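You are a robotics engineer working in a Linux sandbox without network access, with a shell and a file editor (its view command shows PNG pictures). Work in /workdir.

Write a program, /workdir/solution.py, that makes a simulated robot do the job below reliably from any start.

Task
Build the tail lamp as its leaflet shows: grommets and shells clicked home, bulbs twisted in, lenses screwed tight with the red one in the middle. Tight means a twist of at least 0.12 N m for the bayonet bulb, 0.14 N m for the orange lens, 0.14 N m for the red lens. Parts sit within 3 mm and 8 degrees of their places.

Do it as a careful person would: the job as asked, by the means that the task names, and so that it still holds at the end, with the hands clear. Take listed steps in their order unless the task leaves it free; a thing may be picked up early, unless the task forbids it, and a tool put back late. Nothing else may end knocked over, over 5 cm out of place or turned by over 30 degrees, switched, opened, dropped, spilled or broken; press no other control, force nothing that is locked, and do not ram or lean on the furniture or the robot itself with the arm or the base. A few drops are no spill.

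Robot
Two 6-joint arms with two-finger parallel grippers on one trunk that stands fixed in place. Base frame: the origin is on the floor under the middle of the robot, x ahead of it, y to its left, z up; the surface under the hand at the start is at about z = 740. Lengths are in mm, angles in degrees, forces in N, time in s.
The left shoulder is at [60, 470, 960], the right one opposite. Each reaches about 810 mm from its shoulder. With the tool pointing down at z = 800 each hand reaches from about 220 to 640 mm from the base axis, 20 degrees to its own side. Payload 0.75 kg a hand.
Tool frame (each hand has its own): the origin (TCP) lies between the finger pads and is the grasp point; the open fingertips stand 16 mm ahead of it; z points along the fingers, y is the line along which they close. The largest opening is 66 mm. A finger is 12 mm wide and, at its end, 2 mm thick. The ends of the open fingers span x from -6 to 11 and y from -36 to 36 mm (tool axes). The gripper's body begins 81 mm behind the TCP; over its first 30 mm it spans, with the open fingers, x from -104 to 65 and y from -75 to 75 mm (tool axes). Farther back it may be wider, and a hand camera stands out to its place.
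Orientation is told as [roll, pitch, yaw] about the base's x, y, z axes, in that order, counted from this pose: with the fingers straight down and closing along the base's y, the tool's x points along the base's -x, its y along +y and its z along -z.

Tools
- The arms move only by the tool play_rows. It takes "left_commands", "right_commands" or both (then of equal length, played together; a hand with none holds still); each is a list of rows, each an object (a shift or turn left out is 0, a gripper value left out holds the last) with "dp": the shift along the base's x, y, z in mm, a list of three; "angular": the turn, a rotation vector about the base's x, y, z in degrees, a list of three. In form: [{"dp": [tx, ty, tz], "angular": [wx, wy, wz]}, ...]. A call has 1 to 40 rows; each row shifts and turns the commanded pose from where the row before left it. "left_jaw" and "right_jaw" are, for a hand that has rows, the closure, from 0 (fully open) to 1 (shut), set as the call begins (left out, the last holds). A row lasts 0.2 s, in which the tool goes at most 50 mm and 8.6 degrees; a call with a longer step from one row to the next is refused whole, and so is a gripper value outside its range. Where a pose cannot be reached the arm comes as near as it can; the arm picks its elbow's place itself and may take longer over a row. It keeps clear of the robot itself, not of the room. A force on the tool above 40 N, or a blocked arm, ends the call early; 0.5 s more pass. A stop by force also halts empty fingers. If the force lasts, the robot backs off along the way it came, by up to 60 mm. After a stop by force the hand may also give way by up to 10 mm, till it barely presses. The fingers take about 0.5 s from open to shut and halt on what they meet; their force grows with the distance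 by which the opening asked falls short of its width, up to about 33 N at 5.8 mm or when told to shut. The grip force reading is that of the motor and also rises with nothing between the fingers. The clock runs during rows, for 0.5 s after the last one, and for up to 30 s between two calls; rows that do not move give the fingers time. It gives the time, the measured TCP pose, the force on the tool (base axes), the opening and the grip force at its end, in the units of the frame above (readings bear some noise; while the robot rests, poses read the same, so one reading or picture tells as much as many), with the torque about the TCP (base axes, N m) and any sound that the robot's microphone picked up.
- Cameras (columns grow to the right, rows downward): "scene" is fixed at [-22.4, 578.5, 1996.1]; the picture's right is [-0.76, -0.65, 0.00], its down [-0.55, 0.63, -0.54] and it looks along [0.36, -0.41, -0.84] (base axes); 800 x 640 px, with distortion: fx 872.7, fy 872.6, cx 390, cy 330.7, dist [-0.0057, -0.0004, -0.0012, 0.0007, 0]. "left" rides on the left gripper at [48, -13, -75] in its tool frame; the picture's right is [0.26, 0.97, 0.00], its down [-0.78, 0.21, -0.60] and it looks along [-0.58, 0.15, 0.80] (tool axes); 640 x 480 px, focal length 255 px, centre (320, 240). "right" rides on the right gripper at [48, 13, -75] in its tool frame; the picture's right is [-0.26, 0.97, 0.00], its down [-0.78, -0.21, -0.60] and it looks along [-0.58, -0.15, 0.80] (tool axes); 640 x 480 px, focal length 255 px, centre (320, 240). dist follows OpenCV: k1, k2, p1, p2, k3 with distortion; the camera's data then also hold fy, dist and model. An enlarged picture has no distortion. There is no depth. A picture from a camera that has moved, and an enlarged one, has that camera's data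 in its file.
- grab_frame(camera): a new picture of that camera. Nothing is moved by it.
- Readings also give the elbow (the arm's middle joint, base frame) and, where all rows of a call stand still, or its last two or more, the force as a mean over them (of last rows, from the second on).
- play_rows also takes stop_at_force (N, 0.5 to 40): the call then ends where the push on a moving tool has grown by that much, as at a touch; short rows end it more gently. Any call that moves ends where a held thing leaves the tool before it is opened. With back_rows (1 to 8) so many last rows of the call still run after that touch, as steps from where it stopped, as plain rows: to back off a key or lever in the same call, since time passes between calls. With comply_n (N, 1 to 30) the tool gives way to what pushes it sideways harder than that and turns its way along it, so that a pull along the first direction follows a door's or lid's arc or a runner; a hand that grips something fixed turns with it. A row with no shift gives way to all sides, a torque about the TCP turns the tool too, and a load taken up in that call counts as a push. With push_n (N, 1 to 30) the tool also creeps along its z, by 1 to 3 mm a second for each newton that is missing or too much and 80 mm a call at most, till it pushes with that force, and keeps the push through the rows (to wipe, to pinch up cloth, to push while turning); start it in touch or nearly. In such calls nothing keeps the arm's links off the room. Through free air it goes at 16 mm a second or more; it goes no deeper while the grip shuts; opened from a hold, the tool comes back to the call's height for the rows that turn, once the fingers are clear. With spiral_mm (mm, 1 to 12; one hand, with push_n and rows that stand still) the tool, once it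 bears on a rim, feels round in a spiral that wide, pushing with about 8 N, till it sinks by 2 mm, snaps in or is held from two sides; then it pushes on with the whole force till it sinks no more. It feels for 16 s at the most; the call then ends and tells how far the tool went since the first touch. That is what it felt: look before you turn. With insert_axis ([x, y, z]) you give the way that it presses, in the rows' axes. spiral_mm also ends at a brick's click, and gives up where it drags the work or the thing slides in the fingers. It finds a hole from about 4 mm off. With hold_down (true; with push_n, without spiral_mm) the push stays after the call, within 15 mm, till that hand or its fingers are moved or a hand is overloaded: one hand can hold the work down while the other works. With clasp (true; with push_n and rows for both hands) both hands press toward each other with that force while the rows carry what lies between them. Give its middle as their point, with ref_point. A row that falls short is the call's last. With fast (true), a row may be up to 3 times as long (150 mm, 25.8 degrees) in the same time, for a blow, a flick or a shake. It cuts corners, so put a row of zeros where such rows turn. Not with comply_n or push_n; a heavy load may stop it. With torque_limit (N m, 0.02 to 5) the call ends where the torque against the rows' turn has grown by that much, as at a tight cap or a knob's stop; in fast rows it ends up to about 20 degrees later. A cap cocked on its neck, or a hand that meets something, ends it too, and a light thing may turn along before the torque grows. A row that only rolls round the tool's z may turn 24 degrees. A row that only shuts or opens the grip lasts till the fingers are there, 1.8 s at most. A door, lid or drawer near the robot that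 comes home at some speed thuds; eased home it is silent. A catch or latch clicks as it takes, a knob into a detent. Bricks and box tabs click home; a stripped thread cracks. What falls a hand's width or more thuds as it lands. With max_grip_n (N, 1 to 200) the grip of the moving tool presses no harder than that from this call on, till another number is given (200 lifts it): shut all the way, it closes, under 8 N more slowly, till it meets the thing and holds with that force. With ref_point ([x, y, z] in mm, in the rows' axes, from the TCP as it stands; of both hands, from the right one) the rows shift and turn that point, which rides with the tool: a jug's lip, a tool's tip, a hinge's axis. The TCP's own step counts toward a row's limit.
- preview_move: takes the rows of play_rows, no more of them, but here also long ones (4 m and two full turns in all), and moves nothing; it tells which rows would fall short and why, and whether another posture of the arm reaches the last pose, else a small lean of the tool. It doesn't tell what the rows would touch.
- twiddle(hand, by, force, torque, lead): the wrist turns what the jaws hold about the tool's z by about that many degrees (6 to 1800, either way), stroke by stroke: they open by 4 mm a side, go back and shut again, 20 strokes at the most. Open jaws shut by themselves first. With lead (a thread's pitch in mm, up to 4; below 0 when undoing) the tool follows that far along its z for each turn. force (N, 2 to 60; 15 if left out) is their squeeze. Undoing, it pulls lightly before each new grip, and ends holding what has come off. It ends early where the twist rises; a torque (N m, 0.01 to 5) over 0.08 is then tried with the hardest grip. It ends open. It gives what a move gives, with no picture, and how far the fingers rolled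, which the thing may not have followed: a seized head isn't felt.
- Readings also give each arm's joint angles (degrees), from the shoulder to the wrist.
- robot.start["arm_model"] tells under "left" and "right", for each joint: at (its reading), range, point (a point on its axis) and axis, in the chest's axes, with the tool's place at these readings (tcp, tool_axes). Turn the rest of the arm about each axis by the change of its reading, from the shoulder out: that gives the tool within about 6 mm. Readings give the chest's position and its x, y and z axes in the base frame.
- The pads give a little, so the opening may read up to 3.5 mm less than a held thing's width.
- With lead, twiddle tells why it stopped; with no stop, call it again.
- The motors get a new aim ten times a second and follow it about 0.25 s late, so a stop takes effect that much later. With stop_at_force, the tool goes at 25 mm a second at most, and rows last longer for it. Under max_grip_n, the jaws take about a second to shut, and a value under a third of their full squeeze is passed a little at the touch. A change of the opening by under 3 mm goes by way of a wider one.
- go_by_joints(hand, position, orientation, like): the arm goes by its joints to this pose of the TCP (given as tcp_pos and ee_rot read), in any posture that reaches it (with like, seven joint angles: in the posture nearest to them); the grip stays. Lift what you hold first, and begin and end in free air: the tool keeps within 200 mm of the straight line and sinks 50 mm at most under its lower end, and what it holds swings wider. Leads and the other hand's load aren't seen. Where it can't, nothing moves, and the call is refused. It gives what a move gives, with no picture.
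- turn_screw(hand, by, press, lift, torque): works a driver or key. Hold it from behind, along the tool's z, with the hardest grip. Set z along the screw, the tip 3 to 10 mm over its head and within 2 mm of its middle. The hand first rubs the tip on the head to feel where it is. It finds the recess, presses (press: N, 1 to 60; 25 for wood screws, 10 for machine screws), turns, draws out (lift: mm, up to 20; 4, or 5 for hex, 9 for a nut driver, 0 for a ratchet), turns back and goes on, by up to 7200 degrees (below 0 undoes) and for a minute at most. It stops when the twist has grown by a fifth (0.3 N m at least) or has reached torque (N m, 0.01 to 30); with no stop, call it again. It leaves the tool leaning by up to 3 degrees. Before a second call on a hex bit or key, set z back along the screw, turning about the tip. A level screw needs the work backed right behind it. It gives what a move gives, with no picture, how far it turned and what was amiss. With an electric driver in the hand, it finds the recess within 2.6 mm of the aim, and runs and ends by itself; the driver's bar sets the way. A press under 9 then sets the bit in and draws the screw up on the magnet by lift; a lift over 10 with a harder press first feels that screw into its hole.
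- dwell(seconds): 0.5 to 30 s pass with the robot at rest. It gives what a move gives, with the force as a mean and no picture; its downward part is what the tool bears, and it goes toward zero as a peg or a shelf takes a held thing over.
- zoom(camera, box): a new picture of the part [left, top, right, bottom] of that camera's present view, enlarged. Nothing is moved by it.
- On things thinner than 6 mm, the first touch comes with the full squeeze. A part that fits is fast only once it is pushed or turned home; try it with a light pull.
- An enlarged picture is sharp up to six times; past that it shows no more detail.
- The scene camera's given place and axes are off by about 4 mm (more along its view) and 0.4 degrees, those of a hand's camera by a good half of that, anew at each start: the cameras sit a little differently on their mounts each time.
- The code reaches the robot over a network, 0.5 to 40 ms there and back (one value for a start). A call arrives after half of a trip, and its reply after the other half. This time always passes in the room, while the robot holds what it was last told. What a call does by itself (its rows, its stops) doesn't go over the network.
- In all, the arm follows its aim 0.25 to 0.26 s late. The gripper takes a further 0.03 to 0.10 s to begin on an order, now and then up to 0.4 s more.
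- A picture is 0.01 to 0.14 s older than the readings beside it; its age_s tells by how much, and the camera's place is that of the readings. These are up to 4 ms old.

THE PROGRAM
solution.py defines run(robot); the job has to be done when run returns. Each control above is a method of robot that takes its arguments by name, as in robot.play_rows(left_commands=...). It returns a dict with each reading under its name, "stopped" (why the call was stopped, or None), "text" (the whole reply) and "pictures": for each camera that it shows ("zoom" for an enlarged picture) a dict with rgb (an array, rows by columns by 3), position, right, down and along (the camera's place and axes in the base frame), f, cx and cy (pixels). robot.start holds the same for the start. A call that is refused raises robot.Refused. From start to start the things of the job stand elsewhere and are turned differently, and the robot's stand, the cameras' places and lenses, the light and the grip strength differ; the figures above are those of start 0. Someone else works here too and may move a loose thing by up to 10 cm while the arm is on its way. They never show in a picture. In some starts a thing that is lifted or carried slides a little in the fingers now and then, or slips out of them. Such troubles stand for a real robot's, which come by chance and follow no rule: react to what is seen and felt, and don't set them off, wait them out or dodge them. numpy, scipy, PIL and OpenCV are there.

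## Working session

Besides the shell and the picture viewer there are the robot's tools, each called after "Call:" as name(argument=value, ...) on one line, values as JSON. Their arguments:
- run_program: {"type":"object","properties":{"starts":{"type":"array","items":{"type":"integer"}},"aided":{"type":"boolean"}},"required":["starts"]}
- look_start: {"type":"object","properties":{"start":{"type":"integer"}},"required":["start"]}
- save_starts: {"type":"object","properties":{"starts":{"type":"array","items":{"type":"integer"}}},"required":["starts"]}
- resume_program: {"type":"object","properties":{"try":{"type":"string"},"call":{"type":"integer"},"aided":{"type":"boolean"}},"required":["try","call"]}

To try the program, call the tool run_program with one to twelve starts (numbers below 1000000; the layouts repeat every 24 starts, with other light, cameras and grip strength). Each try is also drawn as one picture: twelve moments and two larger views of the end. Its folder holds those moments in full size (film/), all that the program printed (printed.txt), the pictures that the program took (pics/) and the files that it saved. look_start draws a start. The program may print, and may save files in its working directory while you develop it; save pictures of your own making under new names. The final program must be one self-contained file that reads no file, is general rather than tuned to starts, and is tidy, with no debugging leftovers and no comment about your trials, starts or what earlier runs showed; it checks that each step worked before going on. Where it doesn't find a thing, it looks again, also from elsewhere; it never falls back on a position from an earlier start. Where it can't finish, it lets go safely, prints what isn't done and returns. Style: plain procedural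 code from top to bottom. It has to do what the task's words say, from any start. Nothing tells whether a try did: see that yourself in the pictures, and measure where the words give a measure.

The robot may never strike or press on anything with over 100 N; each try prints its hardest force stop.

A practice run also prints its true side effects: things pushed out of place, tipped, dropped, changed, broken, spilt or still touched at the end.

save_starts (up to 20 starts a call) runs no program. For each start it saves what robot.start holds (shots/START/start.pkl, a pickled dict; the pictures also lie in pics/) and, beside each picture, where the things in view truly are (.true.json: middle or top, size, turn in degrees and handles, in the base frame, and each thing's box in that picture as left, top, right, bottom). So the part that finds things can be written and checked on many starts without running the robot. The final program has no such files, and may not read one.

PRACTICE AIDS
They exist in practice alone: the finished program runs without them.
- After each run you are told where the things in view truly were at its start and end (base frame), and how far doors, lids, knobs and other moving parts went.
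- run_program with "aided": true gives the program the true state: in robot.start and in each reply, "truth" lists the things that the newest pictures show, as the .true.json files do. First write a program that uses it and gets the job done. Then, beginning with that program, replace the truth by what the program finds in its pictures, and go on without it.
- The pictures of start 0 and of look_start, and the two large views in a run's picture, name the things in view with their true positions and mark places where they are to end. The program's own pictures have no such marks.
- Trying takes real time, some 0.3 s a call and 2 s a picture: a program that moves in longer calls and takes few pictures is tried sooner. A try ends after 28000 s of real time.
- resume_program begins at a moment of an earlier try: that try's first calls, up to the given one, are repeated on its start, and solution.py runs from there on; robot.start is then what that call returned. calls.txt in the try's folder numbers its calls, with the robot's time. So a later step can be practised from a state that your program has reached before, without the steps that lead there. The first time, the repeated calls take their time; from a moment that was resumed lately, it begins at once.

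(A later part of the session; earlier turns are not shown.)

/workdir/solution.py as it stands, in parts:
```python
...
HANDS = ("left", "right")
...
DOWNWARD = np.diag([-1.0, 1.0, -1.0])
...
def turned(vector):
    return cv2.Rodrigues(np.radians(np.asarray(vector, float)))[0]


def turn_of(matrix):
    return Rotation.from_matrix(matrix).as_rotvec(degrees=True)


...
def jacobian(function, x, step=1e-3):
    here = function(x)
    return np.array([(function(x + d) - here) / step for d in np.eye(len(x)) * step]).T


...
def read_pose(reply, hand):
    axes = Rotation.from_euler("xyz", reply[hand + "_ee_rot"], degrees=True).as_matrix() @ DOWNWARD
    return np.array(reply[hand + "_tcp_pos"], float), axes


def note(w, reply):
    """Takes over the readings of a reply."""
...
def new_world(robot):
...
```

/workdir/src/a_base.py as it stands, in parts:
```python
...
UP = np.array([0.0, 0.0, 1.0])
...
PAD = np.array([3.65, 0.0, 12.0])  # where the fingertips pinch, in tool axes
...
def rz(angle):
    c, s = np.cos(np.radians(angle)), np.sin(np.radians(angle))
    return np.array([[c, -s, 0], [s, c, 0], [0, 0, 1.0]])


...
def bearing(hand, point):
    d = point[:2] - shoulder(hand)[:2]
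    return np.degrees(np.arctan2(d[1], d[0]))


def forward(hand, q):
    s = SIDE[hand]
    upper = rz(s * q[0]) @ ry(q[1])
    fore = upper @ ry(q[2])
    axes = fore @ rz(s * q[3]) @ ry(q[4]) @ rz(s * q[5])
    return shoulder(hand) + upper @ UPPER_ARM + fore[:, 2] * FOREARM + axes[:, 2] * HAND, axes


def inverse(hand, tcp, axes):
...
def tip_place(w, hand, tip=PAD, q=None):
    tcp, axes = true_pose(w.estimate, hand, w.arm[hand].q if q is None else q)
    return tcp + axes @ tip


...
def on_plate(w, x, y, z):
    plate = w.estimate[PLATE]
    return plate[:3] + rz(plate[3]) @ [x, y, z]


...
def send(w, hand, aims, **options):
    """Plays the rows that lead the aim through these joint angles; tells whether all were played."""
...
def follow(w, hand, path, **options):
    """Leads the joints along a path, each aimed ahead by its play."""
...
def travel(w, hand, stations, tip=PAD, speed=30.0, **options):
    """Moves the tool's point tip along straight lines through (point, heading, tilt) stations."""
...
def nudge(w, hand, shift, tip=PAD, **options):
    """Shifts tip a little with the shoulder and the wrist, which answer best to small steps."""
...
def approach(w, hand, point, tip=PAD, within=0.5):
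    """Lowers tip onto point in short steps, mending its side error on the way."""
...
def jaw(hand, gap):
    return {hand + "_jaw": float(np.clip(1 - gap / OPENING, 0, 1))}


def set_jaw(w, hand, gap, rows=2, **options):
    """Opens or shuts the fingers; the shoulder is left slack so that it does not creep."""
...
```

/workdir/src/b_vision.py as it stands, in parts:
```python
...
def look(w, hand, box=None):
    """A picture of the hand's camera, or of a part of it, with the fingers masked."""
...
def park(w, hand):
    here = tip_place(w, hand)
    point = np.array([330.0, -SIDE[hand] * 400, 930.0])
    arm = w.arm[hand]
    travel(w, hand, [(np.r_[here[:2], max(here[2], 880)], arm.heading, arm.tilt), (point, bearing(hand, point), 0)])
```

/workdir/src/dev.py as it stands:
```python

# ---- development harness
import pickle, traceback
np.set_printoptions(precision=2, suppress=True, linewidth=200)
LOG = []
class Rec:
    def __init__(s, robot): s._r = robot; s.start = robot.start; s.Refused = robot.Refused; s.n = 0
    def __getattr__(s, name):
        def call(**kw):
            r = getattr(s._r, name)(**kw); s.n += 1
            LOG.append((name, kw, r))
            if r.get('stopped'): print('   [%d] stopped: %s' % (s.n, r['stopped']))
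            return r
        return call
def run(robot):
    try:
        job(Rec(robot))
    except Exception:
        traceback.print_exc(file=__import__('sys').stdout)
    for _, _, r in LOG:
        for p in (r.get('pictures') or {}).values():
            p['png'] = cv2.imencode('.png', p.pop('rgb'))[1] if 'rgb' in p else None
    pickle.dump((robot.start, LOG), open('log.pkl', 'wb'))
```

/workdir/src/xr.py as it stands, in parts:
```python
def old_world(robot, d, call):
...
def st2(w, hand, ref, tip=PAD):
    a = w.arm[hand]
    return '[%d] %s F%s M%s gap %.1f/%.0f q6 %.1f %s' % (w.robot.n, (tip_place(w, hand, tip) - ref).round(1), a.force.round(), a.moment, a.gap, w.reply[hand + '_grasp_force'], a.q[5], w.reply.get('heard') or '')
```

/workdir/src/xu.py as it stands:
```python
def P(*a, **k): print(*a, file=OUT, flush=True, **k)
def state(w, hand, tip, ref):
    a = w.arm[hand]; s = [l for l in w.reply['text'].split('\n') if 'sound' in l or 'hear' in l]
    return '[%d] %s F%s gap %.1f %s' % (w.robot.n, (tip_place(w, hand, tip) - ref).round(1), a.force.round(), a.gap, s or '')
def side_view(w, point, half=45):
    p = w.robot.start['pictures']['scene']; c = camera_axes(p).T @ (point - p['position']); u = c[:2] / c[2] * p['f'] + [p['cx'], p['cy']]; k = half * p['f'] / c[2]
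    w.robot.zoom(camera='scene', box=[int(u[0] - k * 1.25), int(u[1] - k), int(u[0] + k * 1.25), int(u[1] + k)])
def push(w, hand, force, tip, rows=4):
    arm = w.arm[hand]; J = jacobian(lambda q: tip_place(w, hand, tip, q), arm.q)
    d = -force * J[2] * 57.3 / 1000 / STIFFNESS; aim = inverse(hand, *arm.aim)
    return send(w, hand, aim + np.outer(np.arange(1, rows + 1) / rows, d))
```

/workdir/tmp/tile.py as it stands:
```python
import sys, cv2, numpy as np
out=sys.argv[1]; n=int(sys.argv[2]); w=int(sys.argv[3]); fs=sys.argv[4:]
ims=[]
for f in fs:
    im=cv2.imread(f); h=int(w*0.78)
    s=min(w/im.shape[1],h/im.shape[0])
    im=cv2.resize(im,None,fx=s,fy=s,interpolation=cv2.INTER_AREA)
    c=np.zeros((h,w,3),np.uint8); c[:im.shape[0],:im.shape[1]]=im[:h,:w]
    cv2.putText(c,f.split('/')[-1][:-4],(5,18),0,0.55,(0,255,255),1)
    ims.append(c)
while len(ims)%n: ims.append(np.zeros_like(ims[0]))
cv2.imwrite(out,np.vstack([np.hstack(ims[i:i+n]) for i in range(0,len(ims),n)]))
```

```bash
cd /workdir; cut -c1-200 runs/020_start9/notes.txt; P=runs/020_start9/pics; python3 tmp/tile.py tmp/a.png 4 400 $(ls $P/*.png | grep -v 000_ | head -12)
```

```text
[350] [-720.7 -439.8  534.8] F[-1. -0. -1.] M[-0.01  0.11 -0.08] gap 0.2/26 q6 -4.9 
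[356] [-599.9 -287.4  493. ] F[ 0. -1.  1.] M[0.05 0.04 0.  ] gap 0.2/26 q6 93.2 
[363] [-501.2 -235.4  573.3] F[ 1.  1. -2.] M[-0.09 -0.11 -0.12] gap 0.2/26 q6 172.8 
[367] [-428.5 -220.2  604.2] F[ 0. -1.  2.] M[-0.08 -0.03  0.  ] gap 0.2/26 q6 164.8 
[371] [-380.1 -223.8  616.4] F[ 0. -0. -2.] M[ 0.02 -0.13 -0.01] gap 0.2/26 q6 171.5 
[374] [-323.7 -200.1  643.5] F[ 2. -1. -2.] M[-0.51 -0.42  0.48] gap 0.2/26 q6 79.0 
[377] [-318.2 -199.9  644.8] F[-0. -0.  0.] M[-0.28 -0.14  0.2 ] gap 0.2/26 q6 78.8 
[380] [-324.5 -194.5  644. ] F[ 2. -5. -1.] M[-0.66 -0.59  0.71] gap 0.2/26 q6 79.6 
[383] [-313.3 -200.9  637. ] F[ 1. -2.  2.] M[-0.13 -0.31  0.25] gap 0.2/26 q6 66.5 
[386] [-298.7 -220.7  626.2] F[ 1. -0.  0.] M[ 0.   -0.14  0.05] gap 0.2/26 q6 58.2 
[389] [-305.7 -256.8  625.7] F[ 2.  1. -2.] M[ 0.12 -0.12 -0.01] gap 0.2/26 q6 173.5 
[392] [-286.8 -258.1  623.8] F[-1. -2.  0.] M[-0.04  0.11  0.01] gap 0.2/26 q6 48.1 
push [393] [-287.1 -256.8  620.3] F[ 2.  1. -0.] M[ 0.05 -0.07 -0.02] gap 0.2/26 q6 35.3 
push [394] [-288.8 -257.5  618.4] F[2. 1. 1.] M[ 0.08 -0.11  0.  ] gap 0.2/25 q6 39.5 
push [395] [-298.6 -250.9  619.6] F[ 2.  1. -0.] M[ 0.05 -0.07 -0.02] gap 0.2/26 q6 -99.0 
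push [396] [-298.7 -252.1  619.7] F[ 3.  1. -0.] M[ 0.04 -0.11  0.05] gap 0.2/26 q6 172.5 
push [397] [-298.5 -252.7  619.7] F[ 1.  1. -0.] M[ 0.   -0.03  0.02] gap 0.2/26 q6 175.8 
push [398] [-299.1 -252.4  620.4] F[ 1.  2. -2.] M[-0.1   0.08 -0.02] gap 0.2/26 q6 176.5 
push [399] [-299.1 -252.8  622.1] F[ 2.  0. -3.] M[-0.01  0.11  0.  ] gap 0.2/26 q6 173.1 
push [400] [-299.  -253.1  625. ] F[ 2. -0. -4.] M[-0.07  0.08  0.03] gap 0.2/26 q6 176.3 
push [401] [-300.1 -253.   626.4] F[ 0. -0. -1.] M[-0.06  0.08  0.02] gap 0.2/25 q6 179.2 
push [402] [-298.7 -252.1  627. ] F[ 1. -0. -3.] M[0.03 0.04 0.  ] gap 0.2/26 q6 179.9 
push [403] [-299.  -253.   629.5] F[-1.  0. -2.] M[-0.1   0.07  0.05] gap 0.2/26 q6 173.8 
push [404] [-298.6 -252.9  630. ] F[ 1. -0. -2.] M[-0.07  0.13 -0.03] gap 0.2/25 q6 172.0 
at bulb [417] [ 0.2  0.2 50.1] F[-6.  5.  0.] M[-0.07 -0.03 -0.01] gap 31.5/0 q6 57.5 
shut [418] [ 0.3  0.3 50.2] F[-7.  6.  1.] M[-0.09 -0.16  0.04] gap 17.2/23 q6 57.5 
push [419] [ 0.4  0.3 50.1] F[-3.  2.  6.] M[0.07 0.15 0.01] gap 17.2/22 q6 57.5 
push [420] [ 0.6  0.4 50.1] F[ 0.  0. 11.] M[ 0.06  0.17 -0.02] gap 17.5/23 q6 57.4 
turn 5 [421] [ 0.5  0.3 50.1] F[-5.  4.  4.] M[-0.12 -0.12  0.01] gap 17.5/23 q6 52.9 
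turn 10 [423] [ 0.5  0.3 49.9] F[ 2. -1. 11.] M[0.12 0.18 0.  ] gap 17.5/23 q6 47.7 
turn 15 [424] [ 0.5  0.3 50. ] F[-6.  5.  4.] M[-0.07 -0.04  0.01] gap 17.5/23 q6 43.0 
turn 20 [425] [ 0.6  0.2 49.8] F[ 3. -2.  8.] M[0.18 0.18 0.03] gap 17.5/22 q6 37.7 
turn 25 [426] [ 0.4  0.  49.9] F[-0. -0.  3.] M[0.03 0.04 0.04] gap 17.4/22 q6 32.9 
turn 30 [428] [ 0.3 -0.  49.8] F[ 0. -1.  4.] M[0.03 0.04 0.  ] gap 17.7/23 q6 28.0 
turn 35 [429] [ 0.4 -0.2 49.6] F[-2.  0.  6.] M[-0.05 -0.12  0.  ] gap 17.7/23 q6 22.8 
turn 40 [430] [ 0.3 -0.3 49.6] F[-0. -1.  4.] M[ 0.04  0.06 -0.01] gap 17.7/23 q6 18.3 
turn 45 [431] [ 0.5 -0.4 49.3] F[ 3. -3.  9.] M[0.09 0.12 0.02] gap 17.7/22 q6 13.1 
turn 50 [433] [ 0.5 -0.6 49.2] F[ 3. -4. 10.] M[0.14 0.15 0.05] gap 17.7/23 q6 8.3 
turn 55 [434] [ 0.4 -0.5 49. ] F[ 2. -2.  9.] M[0.12 0.12 0.09] gap 17.7/22 q6 3.5 
turn 60 [435] [ 0.3 -0.6 49.1] F[-1.  0.  7.] M[0.   0.04 0.07] gap 17.7/23 q6 -1.2 
turn 65 [436] [ 0.5 -0.6 49.3] F[-1.  0.  6.] M[-0.04  0.08  0.1 ] gap 17.7/22 q6 -6.2 
turn 70 [438] [ 0.4 -0.6 49.2] F[-2.  1.  6.] M[-0.09  0.03  0.18] gap 17.7/22 q6 -11.1 
turn 75 [439] [ 0.1 -0.9 48.9] F[ 3. -3.  9.] M[0.06 0.15 0.2 ] gap 17.5/23 q6 -15.5 
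turn 80 [440] [ 0.3 -1.3 48.9] F[ 4. -3.  6.] M[0.03 0.05 0.24] gap 17.3/22 q6 -20.8 
turn 85 [441] [ 0.4 -1.7 48.8] F[ 4. -4.  6.] M[0.06 0.14 0.21] gap 17.3/22 q6 -25.8 
turn 90 [443] [ 0.4 -2.1 48.8] F[ 3. -4.  6.] M[0.   0.17 0.25] gap 17.3/22 q6 -30.5 
turn 95 [444] [ 0.1 -2.6 48.4] F[ 5. -5.  8.] M[0.13 0.03 0.25] gap 17.3/22 q6 -35.6 
turn 100 [445] [-0.1 -2.6 48.2] F[ 5. -5.  8.] M[0.14 0.05 0.27] gap 17.1/22 q6 -40.6 
turn 105 [446] [-0.1 -3.2 48.4] F[ 5. -5.  7.] M[0.16 0.11 0.21] gap 17.2/22 q6 -46.2 
turn 110 [448] [-0.6 -4.  48.1] F[ 1. -2.  6.] M[ 0.05 -0.01  0.26] gap 17.1/22 q6 -50.9 
turn 115 [449] [-1.  -4.3 48.1] F[ 4. -5. 10.] M[0.16 0.07 0.2 ] gap 17.2/22 q6 -56.6 
turn 120 [450] [-1.2 -4.8 48. ] F[ 3. -4.  9.] M[ 0.16 -0.01  0.27] gap 17.5/22 q6 -61.2 
[{'name': 'coil spring', 'centre': [419.0, 331.0, 755.0], 'size': [18.0, 18.0, 14.0], 'yaw': -75.0, 'tilt': 0, 'foot_top_z': [748.0, 762.0]}, {'name': 'brown rivet disc', 'centre': [475.0, 346.0, 759.
```

View /workdir/tmp/a.png

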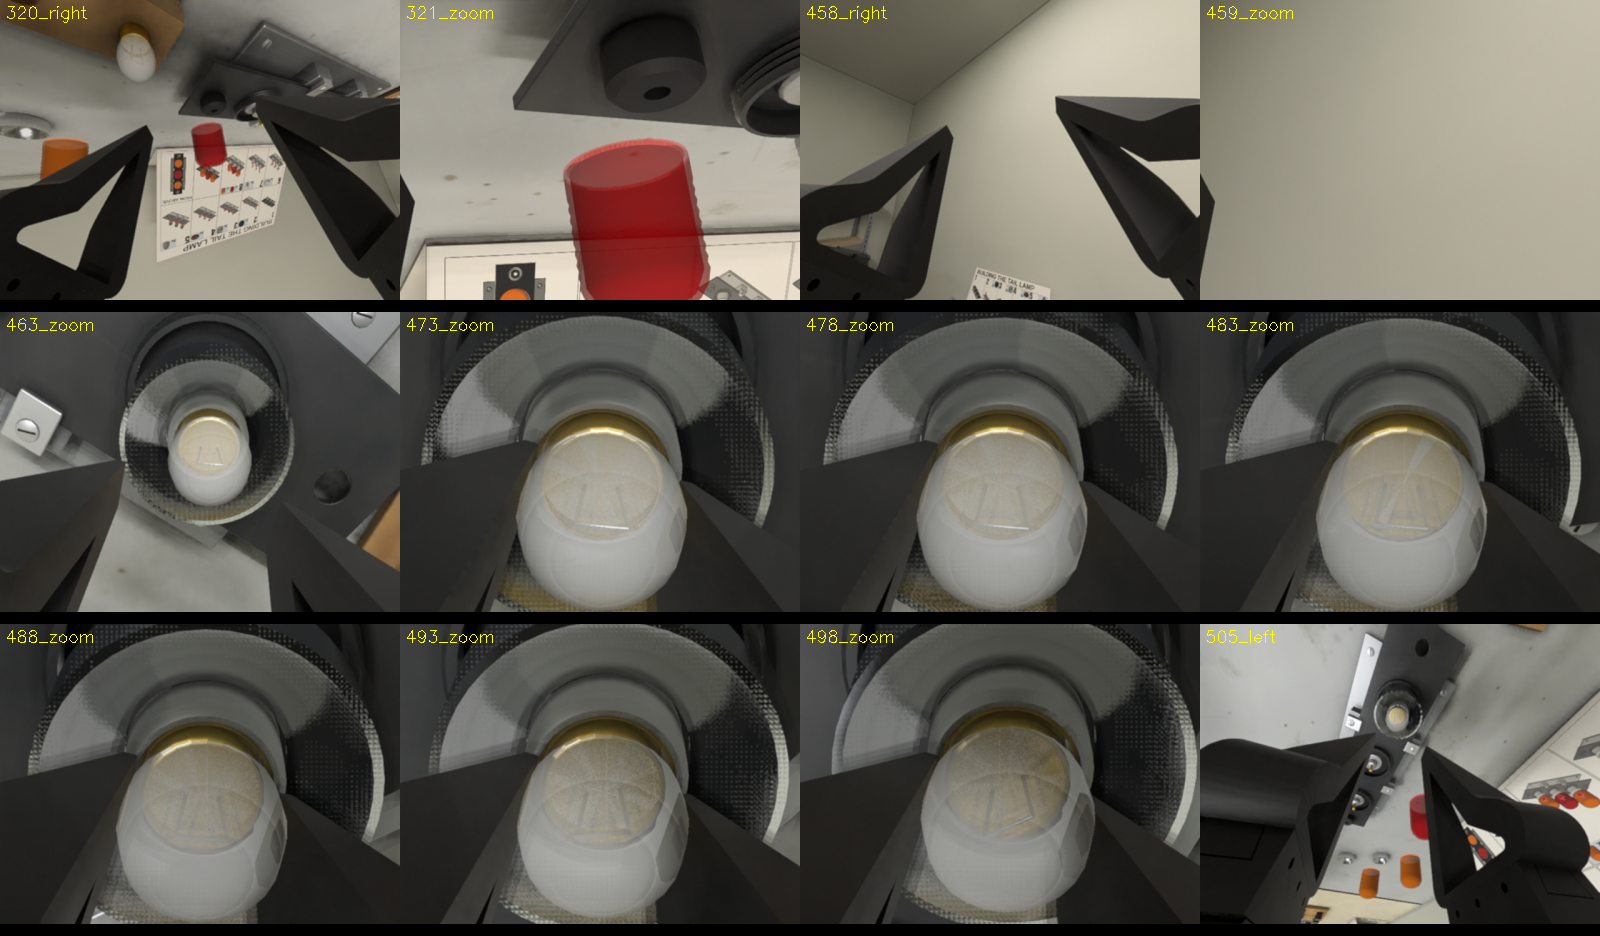

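```bash
cd /workdir; tail -3 runs/019_start9/calls.txt; cat > src/x4.py <<'E'
def job(robot):
    global OUT
    OUT = open('notes.txt', 'w'); w = old_world(robot, '019_start9', 319)
    hand = 'right'; g = on_plate(w, 0, -136, 0); hd = bearing(hand, g)
    travel(w, hand, [(g + UP * 120, hd, 0), (g + UP * 50, hd, 0)], **jaw(hand, 0)); tip = np.array([3.65, 0, 15.7]); look(w, hand, [220, 100, 420, 250])
    approach(w, hand, g + UP * 18, tip)
    for k in range(12):
        e = g - tip_place(w, hand, tip); nudge(w, hand, np.r_[.5 * e[:2], -2], tip); P(st2(w, hand, g, tip))
        if w.arm[hand].force[2] > 6: break
    for k in range(12):
        push(w, hand, 4, tip); P('push', st2(w, hand, g, tip))
        if w.arm[hand].force[2] > 33 or w.reply.get('heard'): break
    travel(w, hand, [(g + UP * 50, hd, 0)], **jaw(hand, 32)); look(w, hand, [220, 100, 420, 250])
    approach(w, hand, g + UP * 9); set_jaw(w, hand, 0, rows=4, max_grip_n=25); P('shut', st2(w, hand, g))
    for k in range(5):
        push(w, hand, -3, PAD); P('pull', st2(w, hand, g))
        if w.arm[hand].force[2] < -8 or w.reply.get('heard'): break
    follow(w, hand, [w.arm[hand].q] * 2); set_jaw(w, hand, 32, rows=3)
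    park(w, 'right')
    hand = 'left'; s = on_plate(w, 0, 82, 0); hd = bearing(hand, s); arm = w.arm[hand]
    travel(w, hand, [(s + UP * 140, hd + 75, 0), (s + UP * 95, hd + 75, 0)], **jaw(hand, 66)); look(w, hand, [200, 80, 440, 260])
    for stroke in range(8):
        approach(w, hand, s + UP * 48); P('at lens', st2(w, hand, s))
        set_jaw(w, hand, 0, rows=4, max_grip_n=15); P('shut', st2(w, hand, s))
        push(w, hand, 4, PAD); P('push', st2(w, hand, s))
        for k in range(10):
            pose = forward(hand, inverse(hand, *arm.aim)); pv = pose[0] + pose[1] @ PAD
            send(w, hand, [inverse(hand, pv + rz(a) @ (pose[0] - pv), rz(a) @ pose[1]) for a in (-5, -10, -15)]); P('turn', 15 * k + 15, st2(w, hand, s))
            if abs(arm.moment[2]) > .3: break
        done = abs(arm.moment[2]) > .3
        follow(w, hand, [arm.q] * 2); set_jaw(w, hand, 66, rows=3); arm.heading -= 15 * k + 15
        T = robot.grab_frame(camera=hand)['truth']; P([(t['name'], t['centre'], t['yaw'], t['tilt']) for t in T if np.linalg.norm(np.array(t['centre'][:2]) - s[:2]) < 10])
        if done: break
        travel(w, hand, [(s + UP * 50, hd + 75, 0)])
    travel(w, hand, [(s + UP * 100, arm.heading, 0)], speed=10); park(w, hand)
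E
cat src/a_base.py src/b_vision.py src/xu.py src/xr.py src/x4.py src/dev.py > solution.py
```

```text
316 346.3 s zoom
317 348.1 s play_rows
318 353.4 s play_rows
```

```bash
cd /workdir; sed -i 's/019_start9., 319/019_start9'"'"', 318/' src/x4.py; cat src/a_base.py src/b_vision.py src/xu.py src/xr.py src/x4.py src/dev.py > solution.py; grep -n "old_world(robot, '" solution.py
```

```text
578:    OUT = open('notes.txt', 'w'); w = old_world(robot, '019_start9', 318)
```

Call:
resume_program(try="019_start9", call=318, aided=true)

```text
start 9: the program ran to its end; ended at 565 s after 160 calls; force stops 2, the hardest at 46 N; side effects: none; picture: runs/021_start9/film.png
truly, at the start (base frame, mm): coil spring middle [419.0, 331.0, 755.0], turned -75.0 degrees; brown rivet disc middle [475.0, 346.0, 759.0], turned -75.0 degrees; chrome reflector middle [552.0, -158.0, 747.0], turned -100.0 degrees; coil spring middle [435.0, 273.0, 755.0], turned -5.0 degrees; brown rivet disc middle [491.0, 288.0, 759.0], turned -50.0 degrees; chrome reflector middle [618.0, -274.0, 747.0], turned -93.0 degrees; coil spring middle [450.0, 215.0, 755.0], turned 65.0 degrees; brown rivet disc middle [506.0, 231.0, 759.0], turned -25.0 degrees; chrome reflector middle [534.0, -314.0, 747.0], turned -82.0 degrees; holder shell middle [531.0, 361.0, 767.0], turned -75.0 degrees; bayonet bulb middle [466.0, -178.0, 762.0], turned -101.0 degrees; orange lens middle [699.0, -255.0, 774.0], turned -98.0 degrees; holder shell middle [547.0, 304.0, 767.0], turned -75.0 degrees; bayonet bulb middle [457.0, -222.0, 762.0], turned -101.0 degrees; red lens middle [619.0, -44.0, 774.0], turned -89.0 degrees; holder shell middle [562.0, 246.0, 767.0], turned -75.0 degrees
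truly, at the end (base frame, mm): coil spring middle [419.0, 331.0, 755.0], turned -75.0 degrees; brown rivet disc middle [475.0, 346.0, 759.0], turned -75.0 degrees; chrome reflector middle [496.0, 107.0, 801.0], turned -44.0 degrees; chrome reflector middle [618.0, -274.0, 747.0], turned -93.0 degrees; coil spring middle [450.0, 215.0, 755.0], turned 65.0 degrees; brown rivet disc middle [506.0, 230.0, 759.0], turned -25.0 degrees; chrome reflector middle [534.0, -314.0, 747.0], turned -82.0 degrees; holder shell middle [531.0, 361.0, 767.0], turned -75.0 degrees; bayonet bulb middle [466.0, -175.0, 762.0], turned -101.0 degrees; orange lens middle [495.0, 107.0, 800.0], turned -49.0 degrees; holder shell middle [495.0, 107.0, 787.0], turned -95.0 degrees; bayonet bulb middle [495.0, 107.0, 810.0], turned -59.0 degrees; red lens middle [619.0, -44.0, 774.0], turned -89.0 degrees; holder shell middle [562.0, 245.0, 767.0], turned -75.0 degrees; bayonet bulb middle [449.0, -264.0, 762.0], turned -101.0 degrees; orange lens middle [628.0, -383.0, 774.0], turned -79.0 degrees
   [339] stopped: stopped in row 2 (right hand): the force on the tool passed its limit at 40 N (the readings are from after the stop); the commanded pose is now the measured one
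   [348] stopped: stopped in row 3 (right hand): the force on the tool passed its limit at 46 N (the readings are from after the stop); the commanded pose is now the measured one
```

```bash
cd /workdir; cut -c1-220 runs/021_start9/notes.txt
```

```text
[327] [ 0.2 -0.6 15.4] F[2. 2. 0.] M[-0.05  0.11 -0.06] gap 0.0/18 q6 0.4 
[328] [ 0.1 -0.4 13.5] F[ 1. -0.  2.] M[-0.09  0.08  0.  ] gap 0.0/17 q6 0.4 
[329] [ 0.8  0.  13.2] F[1. 1. 4.] M[-0.1   0.08  0.01] gap 0.0/17 q6 0.5 
[330] [ 0.6 -0.2 12.4] F[-0.  0.  7.] M[-0.1   0.11 -0.01] gap 0.0/17 q6 0.5 snap
push [331] [ 0.6 -0.3 12.5] F[-4. -4.  8.] M[ 0.06 -0.07  0.01] gap 0.0/17 q6 0.3 
push [332] [ 0.7 -0.3 12.4] F[-4. -2. 13.] M[ 0.06  0.06 -0.03] gap 0.0/18 q6 0.3 
push [333] [ 0.7 -0.3 12.4] F[-3. -3. 18.] M[ 0.03 -0.01 -0.02] gap 0.0/17 q6 0.4 
push [334] [ 0.6 -0.4 12.4] F[-2. -2. 21.] M[ 0.01 -0.05  0.04] gap 0.0/18 q6 0.4 
push [335] [ 0.6 -0.5 12.4] F[-0.  0. 24.] M[-0.13  0.2  -0.02] gap 0.0/17 q6 0.4 
push [336] [ 0.7 -0.5 12.4] F[ 0. -0. 27.] M[-0.15  0.19 -0.01] gap 0.0/17 q6 0.4 
push [337] [ 0.7 -0.6 12.4] F[-2. -0. 31.] M[0.08 0.   0.  ] gap 0.0/17 q6 0.4 
push [338] [ 0.8 -0.6 12.4] F[-3. -2. 35.] M[ 0.06  0.06 -0.01] gap 0.0/17 q6 0.4 
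shut [349] [-2.2  6.1 17.7] F[ 5.  3. -1.] M[-0.15  0.07 -0.01] gap 0.0/2 q6 0.9 
pull [350] [-0.3  5.9 20. ] F[ 2.  2. -1.] M[0.02 0.03 0.  ] gap 0.0/1 q6 0.7 
pull [351] [-0.1  7.  20.5] F[ 2.  1. -2.] M[ 0.05 -0.06  0.01] gap 0.0/1 q6 0.8 
pull [352] [ 0.9  6.9 22.3] F[ 1.  2. -2.] M[ 0.12 -0.08  0.  ] gap 0.0/2 q6 0.6 
pull [353] [ 3.3  8.6 26.9] F[ 1.  0. -2.] M[0.03 0.02 0.01] gap 0.0/2 q6 0.7 
pull [354] [ 5.1 10.4 34. ] F[ 4.  4. -1.] M[ 0.02 -0.01  0.01] gap 0.0/2 q6 0.9 
at lens [365] [-0.   0.3 42.6] F[ 1. -1.  1.] M[0.07 0.06 0.02] gap 65.6/0 q6 72.6 
shut [366] [ 0.2  0.7 41. ] F[ 0. -0.  4.] M[-0.09 -0.09 -0.04] gap 55.8/13 q6 72.6 
push [367] [ 0.3  0.7 40.9] F[-2.  2.  6.] M[-0.11 -0.04 -0.03] gap 55.8/12 q6 72.6 
turn 15 [368] [-0.   0.4 40.8] F[-4.  3.  4.] M[0.1  0.11 0.05] gap 55.8/13 q6 58.3 
turn 30 [369] [ 0.1  0.3 40.6] F[ 2. -1.  5.] M[0.25 0.19 0.04] gap 55.8/13 q6 43.3 
turn 45 [370] [ 0.3 -0.  40.2] F[-1.  2.  4.] M[-0.3   0.03  0.03] gap 55.8/12 q6 28.8 
turn 60 [371] [ 0.2 -0.2 40. ] F[ 3. -3. 10.] M[0.12 0.16 0.02] gap 55.8/12 q6 13.6 
turn 75 [372] [ 0.4 -0.4 39.9] F[ 5. -3.  8.] M[-0.03  0.14  0.  ] gap 55.8/12 q6 -1.2 
turn 90 [373] [-0.1 -0.6 39.8] F[ 2. -2.  7.] M[-0.02  0.13  0.04] gap 55.8/13 q6 -16.2 
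turn 105 [374] [-0.  -0.8 39.6] F[ 3. -2.  8.] M[-0.04  0.11  0.03] gap 55.8/13 q6 -31.5 
turn 120 [375] [-0.5 -0.6 39.4] F[ 2. -2.  7.] M[-0.07  0.07  0.08] gap 55.8/12 q6 -46.3 
turn 135 [376] [-0.4 -0.7 39.2] F[ 1. -1.  6.] M[-0.06  0.    0.06] gap 55.8/12 q6 -61.7 
turn 150 [377] [-0.6 -0.5 39. ] F[ 1. -1.  6.] M[0.06 0.14 0.04] gap 55.8/13 q6 -77.0 
[('chrome reflector', [496.0, 107.0, 801.0], -44.0, 0), ('orange lens', [495.0, 107.0, 803.0], 163.0, 0), ('holder shell', [495.0, 107.0, 787.0], -95.0, 0), ('bayonet bulb', [495.0, 107.0, 810.0], -59.0, 0)]
at lens [386] [ 0.  -0.3 47.9] F[ 1. -1. -1.] M[-0.11 -0.02  0.01] gap 66.1/0 q6 72.8 
shut [387] [ 0.2  0.5 46.9] F[ 4. -3.  5.] M[0.12 0.17 0.01] gap 56.2/12 q6 72.5 
push [388] [ 0.3  0.5 46.9] F[ 2. -1.  8.] M[ 0.19  0.26 -0.02] gap 56.2/12 q6 72.5 
turn 15 [389] [ 0.3  0.5 46.7] F[ 2. -2.  9.] M[0.19 0.23 0.05] gap 56.2/12 q6 58.1 
turn 30 [390] [ 0.4  0.1 46.3] F[ 2. -2. 10.] M[ 0.16  0.18 -0.02] gap 56.2/13 q6 43.2 
turn 45 [391] [ 0.5 -0.  46.5] F[-4.  4.  3.] M[ 0.14 -0.07  0.01] gap 56.2/13 q6 28.3 
turn 60 [392] [ 0.4 -0.3 46.2] F[ 4. -2. 10.] M[0.21 0.1  0.04] gap 56.2/13 q6 13.4 
turn 75 [393] [ 0.2 -0.4 46.1] F[ 0. -1.  3.] M[-0.1   0.15  0.06] gap 56.2/13 q6 -1.4 
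turn 90 [394] [ 0.1 -0.5 46.1] F[ 3. -3.  9.] M[ 0.11  0.19 -0.02] gap 56.2/13 q6 -16.6 
turn 105 [395] [-0.2 -1.1 45.6] F[ 3. -3.  8.] M[0.14 0.21 0.08] gap 56.2/12 q6 -31.3 
turn 120 [396] [-0.4 -0.9 45.5] F[-2.  2.  5.] M[-0.09 -0.09  0.03] gap 56.3/13 q6 -46.7 
turn 135 [397] [-0.6 -0.8 45.4] F[ 4. -4.  8.] M[0.2  0.2  0.03] gap 56.3/12 q6 -61.6 
turn 150 [398] [-1.2 -0.7 45. ] F[ 4. -5.  8.] M[0.21 0.24 0.07] gap 56.1/13 q6 -76.6 
[('chrome reflector', [496.0, 107.0, 801.0], -44.0, 0), ('orange lens', [495.0, 107.0, 803.0], 45.0, 0), ('holder shell', [495.0, 107.0, 787.0], -95.0, 0), ('bayonet bulb', [495.0, 107.0, 810.0], -59.0, 0)]
at lens [405] [ 0.2  0.2 47. ] F[ 5. -4. -2.] M[-0.01  0.06 -0.02] gap 66.1/0 q6 72.6 
shut [406] [ 0.1  0.7 47. ] F[1. 0. 7.] M[ 0.07  0.13 -0.01] gap 55.0/12 q6 72.6 
push [407] [ 0.2  0.7 47. ] F[-2.  2.  6.] M[-0.16 -0.07 -0.02] gap 55.0/12 q6 72.6 
turn 15 [408] [ 0.2  0.6 46.9] F[-2.  1.  5.] M[0.23 0.28 0.03] gap 55.0/12 q6 58.6 
turn 30 [409] [ 0.8  0.5 46.2] F[ 3. -3. 13.] M[0.26 0.19 0.07] gap 55.0/12 q6 43.4 
turn 45 [410] [ 0.6 -0.1 46.3] F[ 3. -3. 13.] M[0.22 0.18 0.05] gap 55.0/13 q6 28.6 
turn 60 [411] [ 0.6 -0.4 45.9] F[ 3. -2. 10.] M[0.09 0.19 0.07] gap 55.0/13 q6 13.8 
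turn 75 [412] [ 0.2 -0.5 45.7] F[-0. -0.  7.] M[-0.2   0.02  0.04] gap 55.0/12 q6 -1.2 
turn 90 [413] [-0.1 -0.7 45.8] F[-1. -1.  6.] M[-0.21  0.09  0.01] gap 55.0/12 q6 -16.0 
turn 105 [414] [-0.2 -0.9 45.4] F[ 6. -4.  9.] M[0.07 0.3  0.04] gap 55.0/13 q6 -31.2 
turn 120 [415] [-0.5 -0.9 45.2] F[ 5. -4.  8.] M[0.11 0.31 0.05] gap 55.0/13 q6 -46.4 
turn 135 [416] [-0.7 -0.8 45. ] F[ 5. -5.  9.] M[0.14 0.31 0.02] gap 55.1/13 q6 -61.6 
turn 150 [417] [-0.8 -0.7 44.7] F[ 3. -3.  8.] M[-0.05  0.05  0.04] gap 55.1/14 q6 -76.9 
[('chrome reflector', [496.0, 107.0, 801.0], -44.0, 0), ('orange lens', [495.0, 107.0, 802.0], -104.0, 0), ('holder shell', [495.0, 107.0, 787.0], -95.0, 0), ('bayonet bulb', [495.0, 107.0, 810.0], -59.0, 0)]
at lens [424] [ 0.2 -0.3 45.3] F[-0.  0.  0.] M[0.01 0.03 0.01] gap 66.2/0 q6 72.8 
shut [425] [-0.5  0.  43.1] F[-2.  2.  2.] M[-0.19 -0.2  -0.02] gap 56.1/12 q6 72.8 
push [426] [-0.6  0.2 43. ] F[ 5. -4.  8.] M[-0.02  0.06 -0.03] gap 56.1/12 q6 72.8 
turn 15 [427] [-0.6  0.3 43. ] F[-1.  1.  6.] M[0.04 0.15 0.08] gap 56.1/13 q6 58.4 
turn 30 [428] [-0.4  0.3 42.7] F[ 3. -2.  5.] M[-0.04  0.05  0.04] gap 56.1/13 q6 43.5 
turn 45 [429] [-0.5  0.3 42.6] F[ 3. -3.  7.] M[-0.2   0.18  0.02] gap 56.1/12 q6 29.2 
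turn 60 [430] [-0.5 -0.  42.4] F[ 1. -1.  7.] M[-0.1  -0.03  0.06] gap 56.1/12 q6 14.1 
turn 75 [431] [-0.7  0.4 42.2] F[ 5. -4.  9.] M[0.05 0.11 0.05] gap 56.1/12 q6 -0.6 
turn 90 [432] [-0.5  0.2 42. ] F[ 4. -2.  7.] M[-0.14  0.13  0.02] gap 56.1/12 q6 -15.6 
turn 105 [433] [-0.4  0.1 41.7] F[ 6. -5.  8.] M[-0.02  0.11  0.03] gap 56.1/12 q6 -30.5 
turn 120 [434] [-0.3  0.5 41.2] F[ 8. -7.  7.] M[0.06 0.13 0.01] gap 56.3/13 q6 -45.7 
turn 135 [435] [-0.5  0.5 41. ] F[ 5. -4.  6.] M[ 0.04 -0.12 -0.01] gap 56.3/13 q6 -61.0 
turn 150 [436] [-0.3  0.5 40.7] F[ 5. -4.  8.] M[0.17 0.14 0.04] gap 56.4/14 q6 -76.2 
[('chrome reflector', [496.0, 107.0, 801.0], -44.0, 0), ('orange lens', [495.0, 107.0, 801.0], 137.0, 0), ('holder shell', [495.0, 107.0, 787.0], -95.0, 0), ('bayonet bulb', [495.0, 107.0, 810.0], -59.0, 0)]
at lens [445] [-0.2  0.3 47.1] F[-1.  2. -1.] M[-0.04 -0.12 -0.01] gap 65.9/0 q6 72.7 
shut [446] [-0.4 -0.1 46.8] F[ 1. -0.  9.] M[ 0.2   0.26 -0.03] gap 55.1/13 q6 72.6 
push [447] [-0.3 -0.1 46.7] F[ 1. -1. 14.] M[ 0.15  0.32 -0.05] gap 55.1/12 q6 72.6 
turn 15 [448] [-0.3  0.4 46.6] F[ 0.  0. 14.] M[0.12 0.29 0.06] gap 55.1/12 q6 58.3 
turn 30 [449] [-0.5  0.1 46.4] F[-5.  2.  8.] M[-0.06 -0.04  0.05] gap 55.0/12 q6 43.7 
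turn 45 [450] [-0.4  0.2 46.3] F[-3.  3.  8.] M[-0.3   0.19  0.06] gap 55.1/12 q6 28.9 
turn 60 [451] [-0.6 -0.  46.1] F[-5.  4.  9.] M[-0.21 -0.07  0.03] gap 55.0/12 q6 13.7 
turn 75 [452] [-0.4  0.1 45.7] F[ 1. -1. 13.] M[0.09 0.22 0.06] gap 55.1/12 q6 -1.3 
turn 90 [453] [-0.3 -0.1 45.7] F[ 2. -2. 12.] M[ 0.1   0.24 -0.01] gap 55.0/13 q6 -16.0 
turn 105 [454] [-0.3 -0.4 45.4] F[ 0. -1. 14.] M[0.12 0.24 0.07] gap 55.0/13 q6 -31.1 
turn 120 [455] [-0.5 -0.4 45.3] F[-4.  3.  6.] M[-0.13  0.09  0.05] gap 55.0/12 q6 -46.4 
turn 135 [456] [-0.5 -0.3 45.1] F[ 1. -2. 12.] M[0.14 0.33 0.04] gap 55.1/12 q6 -61.0 
turn 150 [457] [-0.7 -0.3 44.5] F[-0. -0.  9.] M[0.21 0.12 0.04] gap 55.1/13 q6 -76.6 
[('chrome reflector', [496.0, 107.0, 801.0], -44.0, 0), ('orange lens', [495.0, 107.0, 800.0], -13.0, 0), ('holder shell', [495.0, 107.0, 787.0], -95.0, 0), ('bayonet bulb', [495.0, 107.0, 810.0], -59.0, 0)]
at lens [466] [ 0.4  0.  48.7] F[ 1. -0. -1.] M[-0.1  -0.02 -0.02] gap 65.9/0 q6 72.6 
shut [467] [-0.1  0.5 47.7] F[-3.  2.  4.] M[-0.02 -0.04  0.02] gap 56.1/12 q6 72.8 
push [468] [-0.   0.5 47.6] F[-2.  2.  9.] M[-0.12 -0.08 -0.04] gap 56.1/13 q6 72.7 
turn 15 [469] [-0.1  0.5 47.3] F[ 4. -2.  7.] M[0.07 0.23 0.05] gap 56.1/12 q6 58.3 
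turn 30 [470] [-0.2  0.3 46.9] F[ 0. -0.  4.] M[-0.3  -0.03  0.07] gap 56.1/12 q6 43.8 
turn 45 [471] [ 0.2  0.2 46.9] F[ 3. -3.  8.] M[-0.11 -0.06  0.12] gap 56.1/12 q6 29.4 
turn 60 [472] [-0.1  0.1 46. ] F[ 5. -4. 11.] M[0.03 0.1  0.25] gap 56.1/13 q6 15.4 
turn 75 [473] [-0.6  0.4 43.5] F[ 5. -6.  8.] M[0.08 0.09 0.36] gap 55.3/15 q6 1.3 
[('chrome reflector', [496.0, 107.0, 801.0], -44.0, 0), ('orange lens', [495.0, 107.0, 800.0], -49.0, 0), ('holder shell', [495.0, 107.0, 787.0], -95.0, 0), ('bayonet bulb', [495.0, 107.0, 810.0], -59.0, 0)]
```

```bash
cd /workdir; cat > tmp/rest.py <<'E'
import sys; sys.path.insert(0,'/workdir')
from solution import *
D=[]
for s in (0,9,21):
    st,L=pickle.load(open(f'runs/019_start{s}/log.pkl','rb'))
    w=new_world(SimpleNamespace(start=st))
    for i,(n,kw,r) in enumerate(L):
        q0={h:w.arm[h].q.copy() for h in HANDS}
        note(w,r)
        for h in HANDS:
            a=w.arm[h]; rows=kw.get(h+'_commands',[]); A=[inverse(h,*a.aim)]
            for row in rows: a.aim=(a.aim[0]+row['dp'],turned(row['angular'])@a.aim[1]); A.append(inverse(h,*a.aim))
            if r['stopped'] and rows: a.aim=a.pose
            elif rows and abs(a.force[2])<3:
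                d=A[-1]-A[max(0,len(A)-4)]
                D.append(np.r_[s,h=='left',i,len(rows),a.q,a.q-A[-1],d,a.q-q0[h]])
D=np.array(D); np.save('tmp/rest.npy',D)
q=D[:,4:10]; e=D[:,10:16]; d=D[:,16:22]; m=D[:,22:28]
lever=np.sin(np.radians(q[:,1]+11))+np.sin(np.radians(q[:,1]+q[:,2]))
for j in range(6):
  for sg in (1,-1):
    k=(d[:,j]*sg>0.1)&(m[:,j]*sg>0.1)
    X=np.c_[np.ones(k.sum()),lever[k]-1.5]; c=np.linalg.lstsq(X,e[k,j],rcond=None)[0]
    print(j+1,sg,k.sum(),c,(e[k,j]-X@c).std().round(2),[ (e[k&(D[:,0]==s)&(D[:,1]==h),j]-(np.c_[np.ones(len(D)),lever-1.5]@c)[k&(D[:,0]==s)&(D[:,1]==h)]).mean().round(2) for s in (0,9,21) for h in (0,1)])
import matplotlib
E
python3 tmp/rest.py 2>&1 | grep -v -i "warn\|ret = \|matplotlib\|Traceback\|File"; cat tmp/jl.py
```

```text
1 1 18 [-0.19  0.04] 0.11 [np.float64(-0.0), np.float64(0.03), np.float64(-0.07), np.float64(0.08), np.float64(-0.02), np.float64(0.02)]
1 -1 35 [0.11 0.06] 0.17 [np.float64(-0.12), np.float64(0.11), np.float64(-0.03), np.float64(0.11), np.float64(-0.01), np.float64(-0.03)]
2 1 209 [-0.65  1.05] 0.28 [np.float64(-0.1), np.float64(0.11), np.float64(0.08), np.float64(0.05), np.float64(0.22), np.float64(-0.11)]
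2 -1 63 [1.26 1.56] 0.35 [np.float64(-0.02), np.float64(0.02), np.float64(-0.02), np.float64(0.05), np.float64(0.0), np.float64(-0.02)]
3 1 50 [-0.42  0.53] 0.45 [np.float64(-0.06), np.float64(0.27), np.float64(-0.26), np.float64(0.05), np.float64(-0.18), np.float64(0.17)]
3 -1 62 [ 0.42 -0.77] 0.83 [np.float64(-0.15), np.float64(0.47), np.float64(-0.52), np.float64(0.06), np.float64(0.06), np.float64(0.61)]
4 1 66 [ 0.19 -0.43] 0.43 [np.float64(0.07), np.float64(-0.24), np.float64(0.12), np.float64(-0.18), np.float64(-0.16), np.float64(0.1)]
4 -1 100 [ 0.83 -1.27] 0.67 [np.float64(0.3), np.float64(-0.75), np.float64(0.4), np.float64(-0.24), np.float64(-0.11), np.float64(0.14)]
5 1 87 [0.68 0.28] 0.55 [np.float64(0.31), np.float64(-0.41), np.float64(0.08), np.float64(-0.1), np.float64(0.14), np.float64(-0.36)]
5 -1 191 [ 0.89 -0.31] 0.49 [np.float64(0.42), np.float64(-0.3), np.float64(0.09), np.float64(-0.03), np.float64(0.56), np.float64(-0.38)]
6 1 43 [-1.14  1.41] 0.7 [np.float64(-0.14), np.float64(0.72), np.float64(-0.78), np.float64(0.36), np.float64(-0.03), np.float64(0.15)]
6 -1 42 [-0.31  0.22] 0.5 [np.float64(-0.23), np.float64(0.42), np.float64(-0.25), np.float64(0.41), np.float64(0.09), np.float64(0.08)]
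import sys,pickle; sys.path.insert(0,'.')
exec(open('src/a_base.py').read())
np.set_printoptions(precision=2,suppress=True,linewidth=200,sign=' ',floatmode='fixed')
def trace(run):
    st,L=pickle.load(open(f'runs/{run}/log.pkl','rb')); aim={h:(np.array(st[h+'_tcp_pos']),DOWNWARD) for h in HANDS}; out=[]
    q={h:inverse(h,*read_pose(st,h)) for h in HANDS}; t=0
    for i,(n,kw,r) in enumerate(L):
        if n!='play_rows': continue
        for h in HANDS:
            if h+'_commands' in kw:
                A=[inverse(h,*aim[h])]
                for row in kw[h+'_commands']:
                    aim[h]=(aim[h][0]+row['dp'],turned(row['angular'])@aim[h][1]); A.append(inverse(h,*aim[h]))
                q1=inverse(h,*read_pose(r,h)); out.append(dict(i=i+1,h=h,A=np.array(A),q0=q[h],q1=q1,t0=t,t1=r['time'],r=r))
                if r['stopped']: aim[h]=read_pose(r,h)
            q[h]=inverse(h,*read_pose(r,h))
        t=r['time']
    return out
if __name__=='__main__':
    T=trace('011_start9')
    for c in T[12:32]: print(c['i'],c['h'][0],len(c['A'])-1,'%.1f'%(c['t1']-c['t0']),'daim',(c['A'][-1]-c['A'][0])[:5],'dq',(c['q1']-c['q0'])[:5],'e',(c['q1']-c['A'][-1])[:5])
```

```bash
cd /workdir; cat > tmp/rest2.py <<'E'
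import sys; sys.path.insert(0,'/workdir')
from solution import *
D=np.load('tmp/rest.npy')
q=D[:,4:10]; e=D[:,10:16]; d=D[:,16:22]; m=D[:,22:28]
lever=np.sin(np.radians(q[:,1]+11))+np.sin(np.radians(q[:,1]+q[:,2]))
keys=[(s,h) for s in (0,9,21) for h in (0,1)]
rows=[];y=[];J_=[]
for i in range(len(D)):
    h='left' if D[i,1] else 'right'; g=keys.index((D[i,0],D[i,1]))
    p,R=forward(h,q[i]); J=jacobian(lambda v: inverse(h,p+v[:3],turned(v[3:])@R),np.zeros(6))
    for j in range(6):
        if d[i,j]*m[i,j]>0 and min(abs(d[i,j]),abs(m[i,j]))>0.1:
            x=np.zeros(36+18); x[g*6:g*6+6]=J[j]; x[36+j]=1; x[42+j]=-np.sign(d[i,j]); x[48+j]=(lever[i]-1.7)*(j==1)
            rows.append(x); y.append(e[i,j]); J_.append(j)
X=np.array(rows); y=np.array(y); J_=np.array(J_)
c=np.linalg.solve(X.T@X+np.diag([.001]*3+[.01]*3).diagonal().tolist().__mul__(6).__add__([.01]*18)*np.eye(54),X.T@y)
print(c[:36].reshape(6,6)); print(c[36:].reshape(3,6)); r=y-X@c; print([r[J_==j].std().round(2) for j in range(6)])
for s,h in keys:
    st,L=pickle.load(open(f'runs/019_start{s}/log.pkl','rb')); h='left' if h else 'right'
    print(st[h+'_tcp_pos'],st[h+'_ee_rot'],turn_of(read_pose(st,h)[1]@DOWNWARD.T))
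E
python3 tmp/rest2.py
```

```text
[[-0.67 -0.41  7.69  0.03  0.17  0.15]
 [-0.12  0.32  4.96 -0.04 -0.16  0.08]
 [ 0.93  0.49  8.22  0.09 -0.25  0.08]
 [-0.32 -1.21  6.86 -0.06 -0.22 -0.16]
 [-0.59  0.75  7.03  0.02 -0.09  0.19]
 [-1.07  0.23  5.11  0.01 -0.02 -0.14]]
[[-0.07  1.13  0.39  0.14  0.05 -0.24]
 [ 0.14  0.84  0.42  0.14  0.15  0.17]
 [ 0.    0.75  0.    0.    0.    0.  ]]
[np.float64(0.15), np.float64(0.27), np.float64(0.51), np.float64(0.29), np.float64(0.35), np.float64(0.33)]
[275.7, -84.9, 1049.1] [-0.8, 0.4, 0.2] [-0.8  0.4  0.2]
[373.7, 260.5, 1082.2] [0.5, 0.7, -0.1] [ 0.5  0.7 -0.1]
[337.0, -103.5, 1018.8] [-0.7, 0.5, 0.3] [-0.7  0.5  0.3]
[347.5, 232.4, 1067.1] [0.6, 0.6, -0.1] [ 0.6  0.6 -0.1]
[331.2, -121.4, 1052.6] [-0.8, 0.6, 0.2] [-0.8  0.6  0.2]
[348.3, 230.9, 1089.4] [0.6, 0.7, -0.2] [ 0.6  0.7 -0.2]
```

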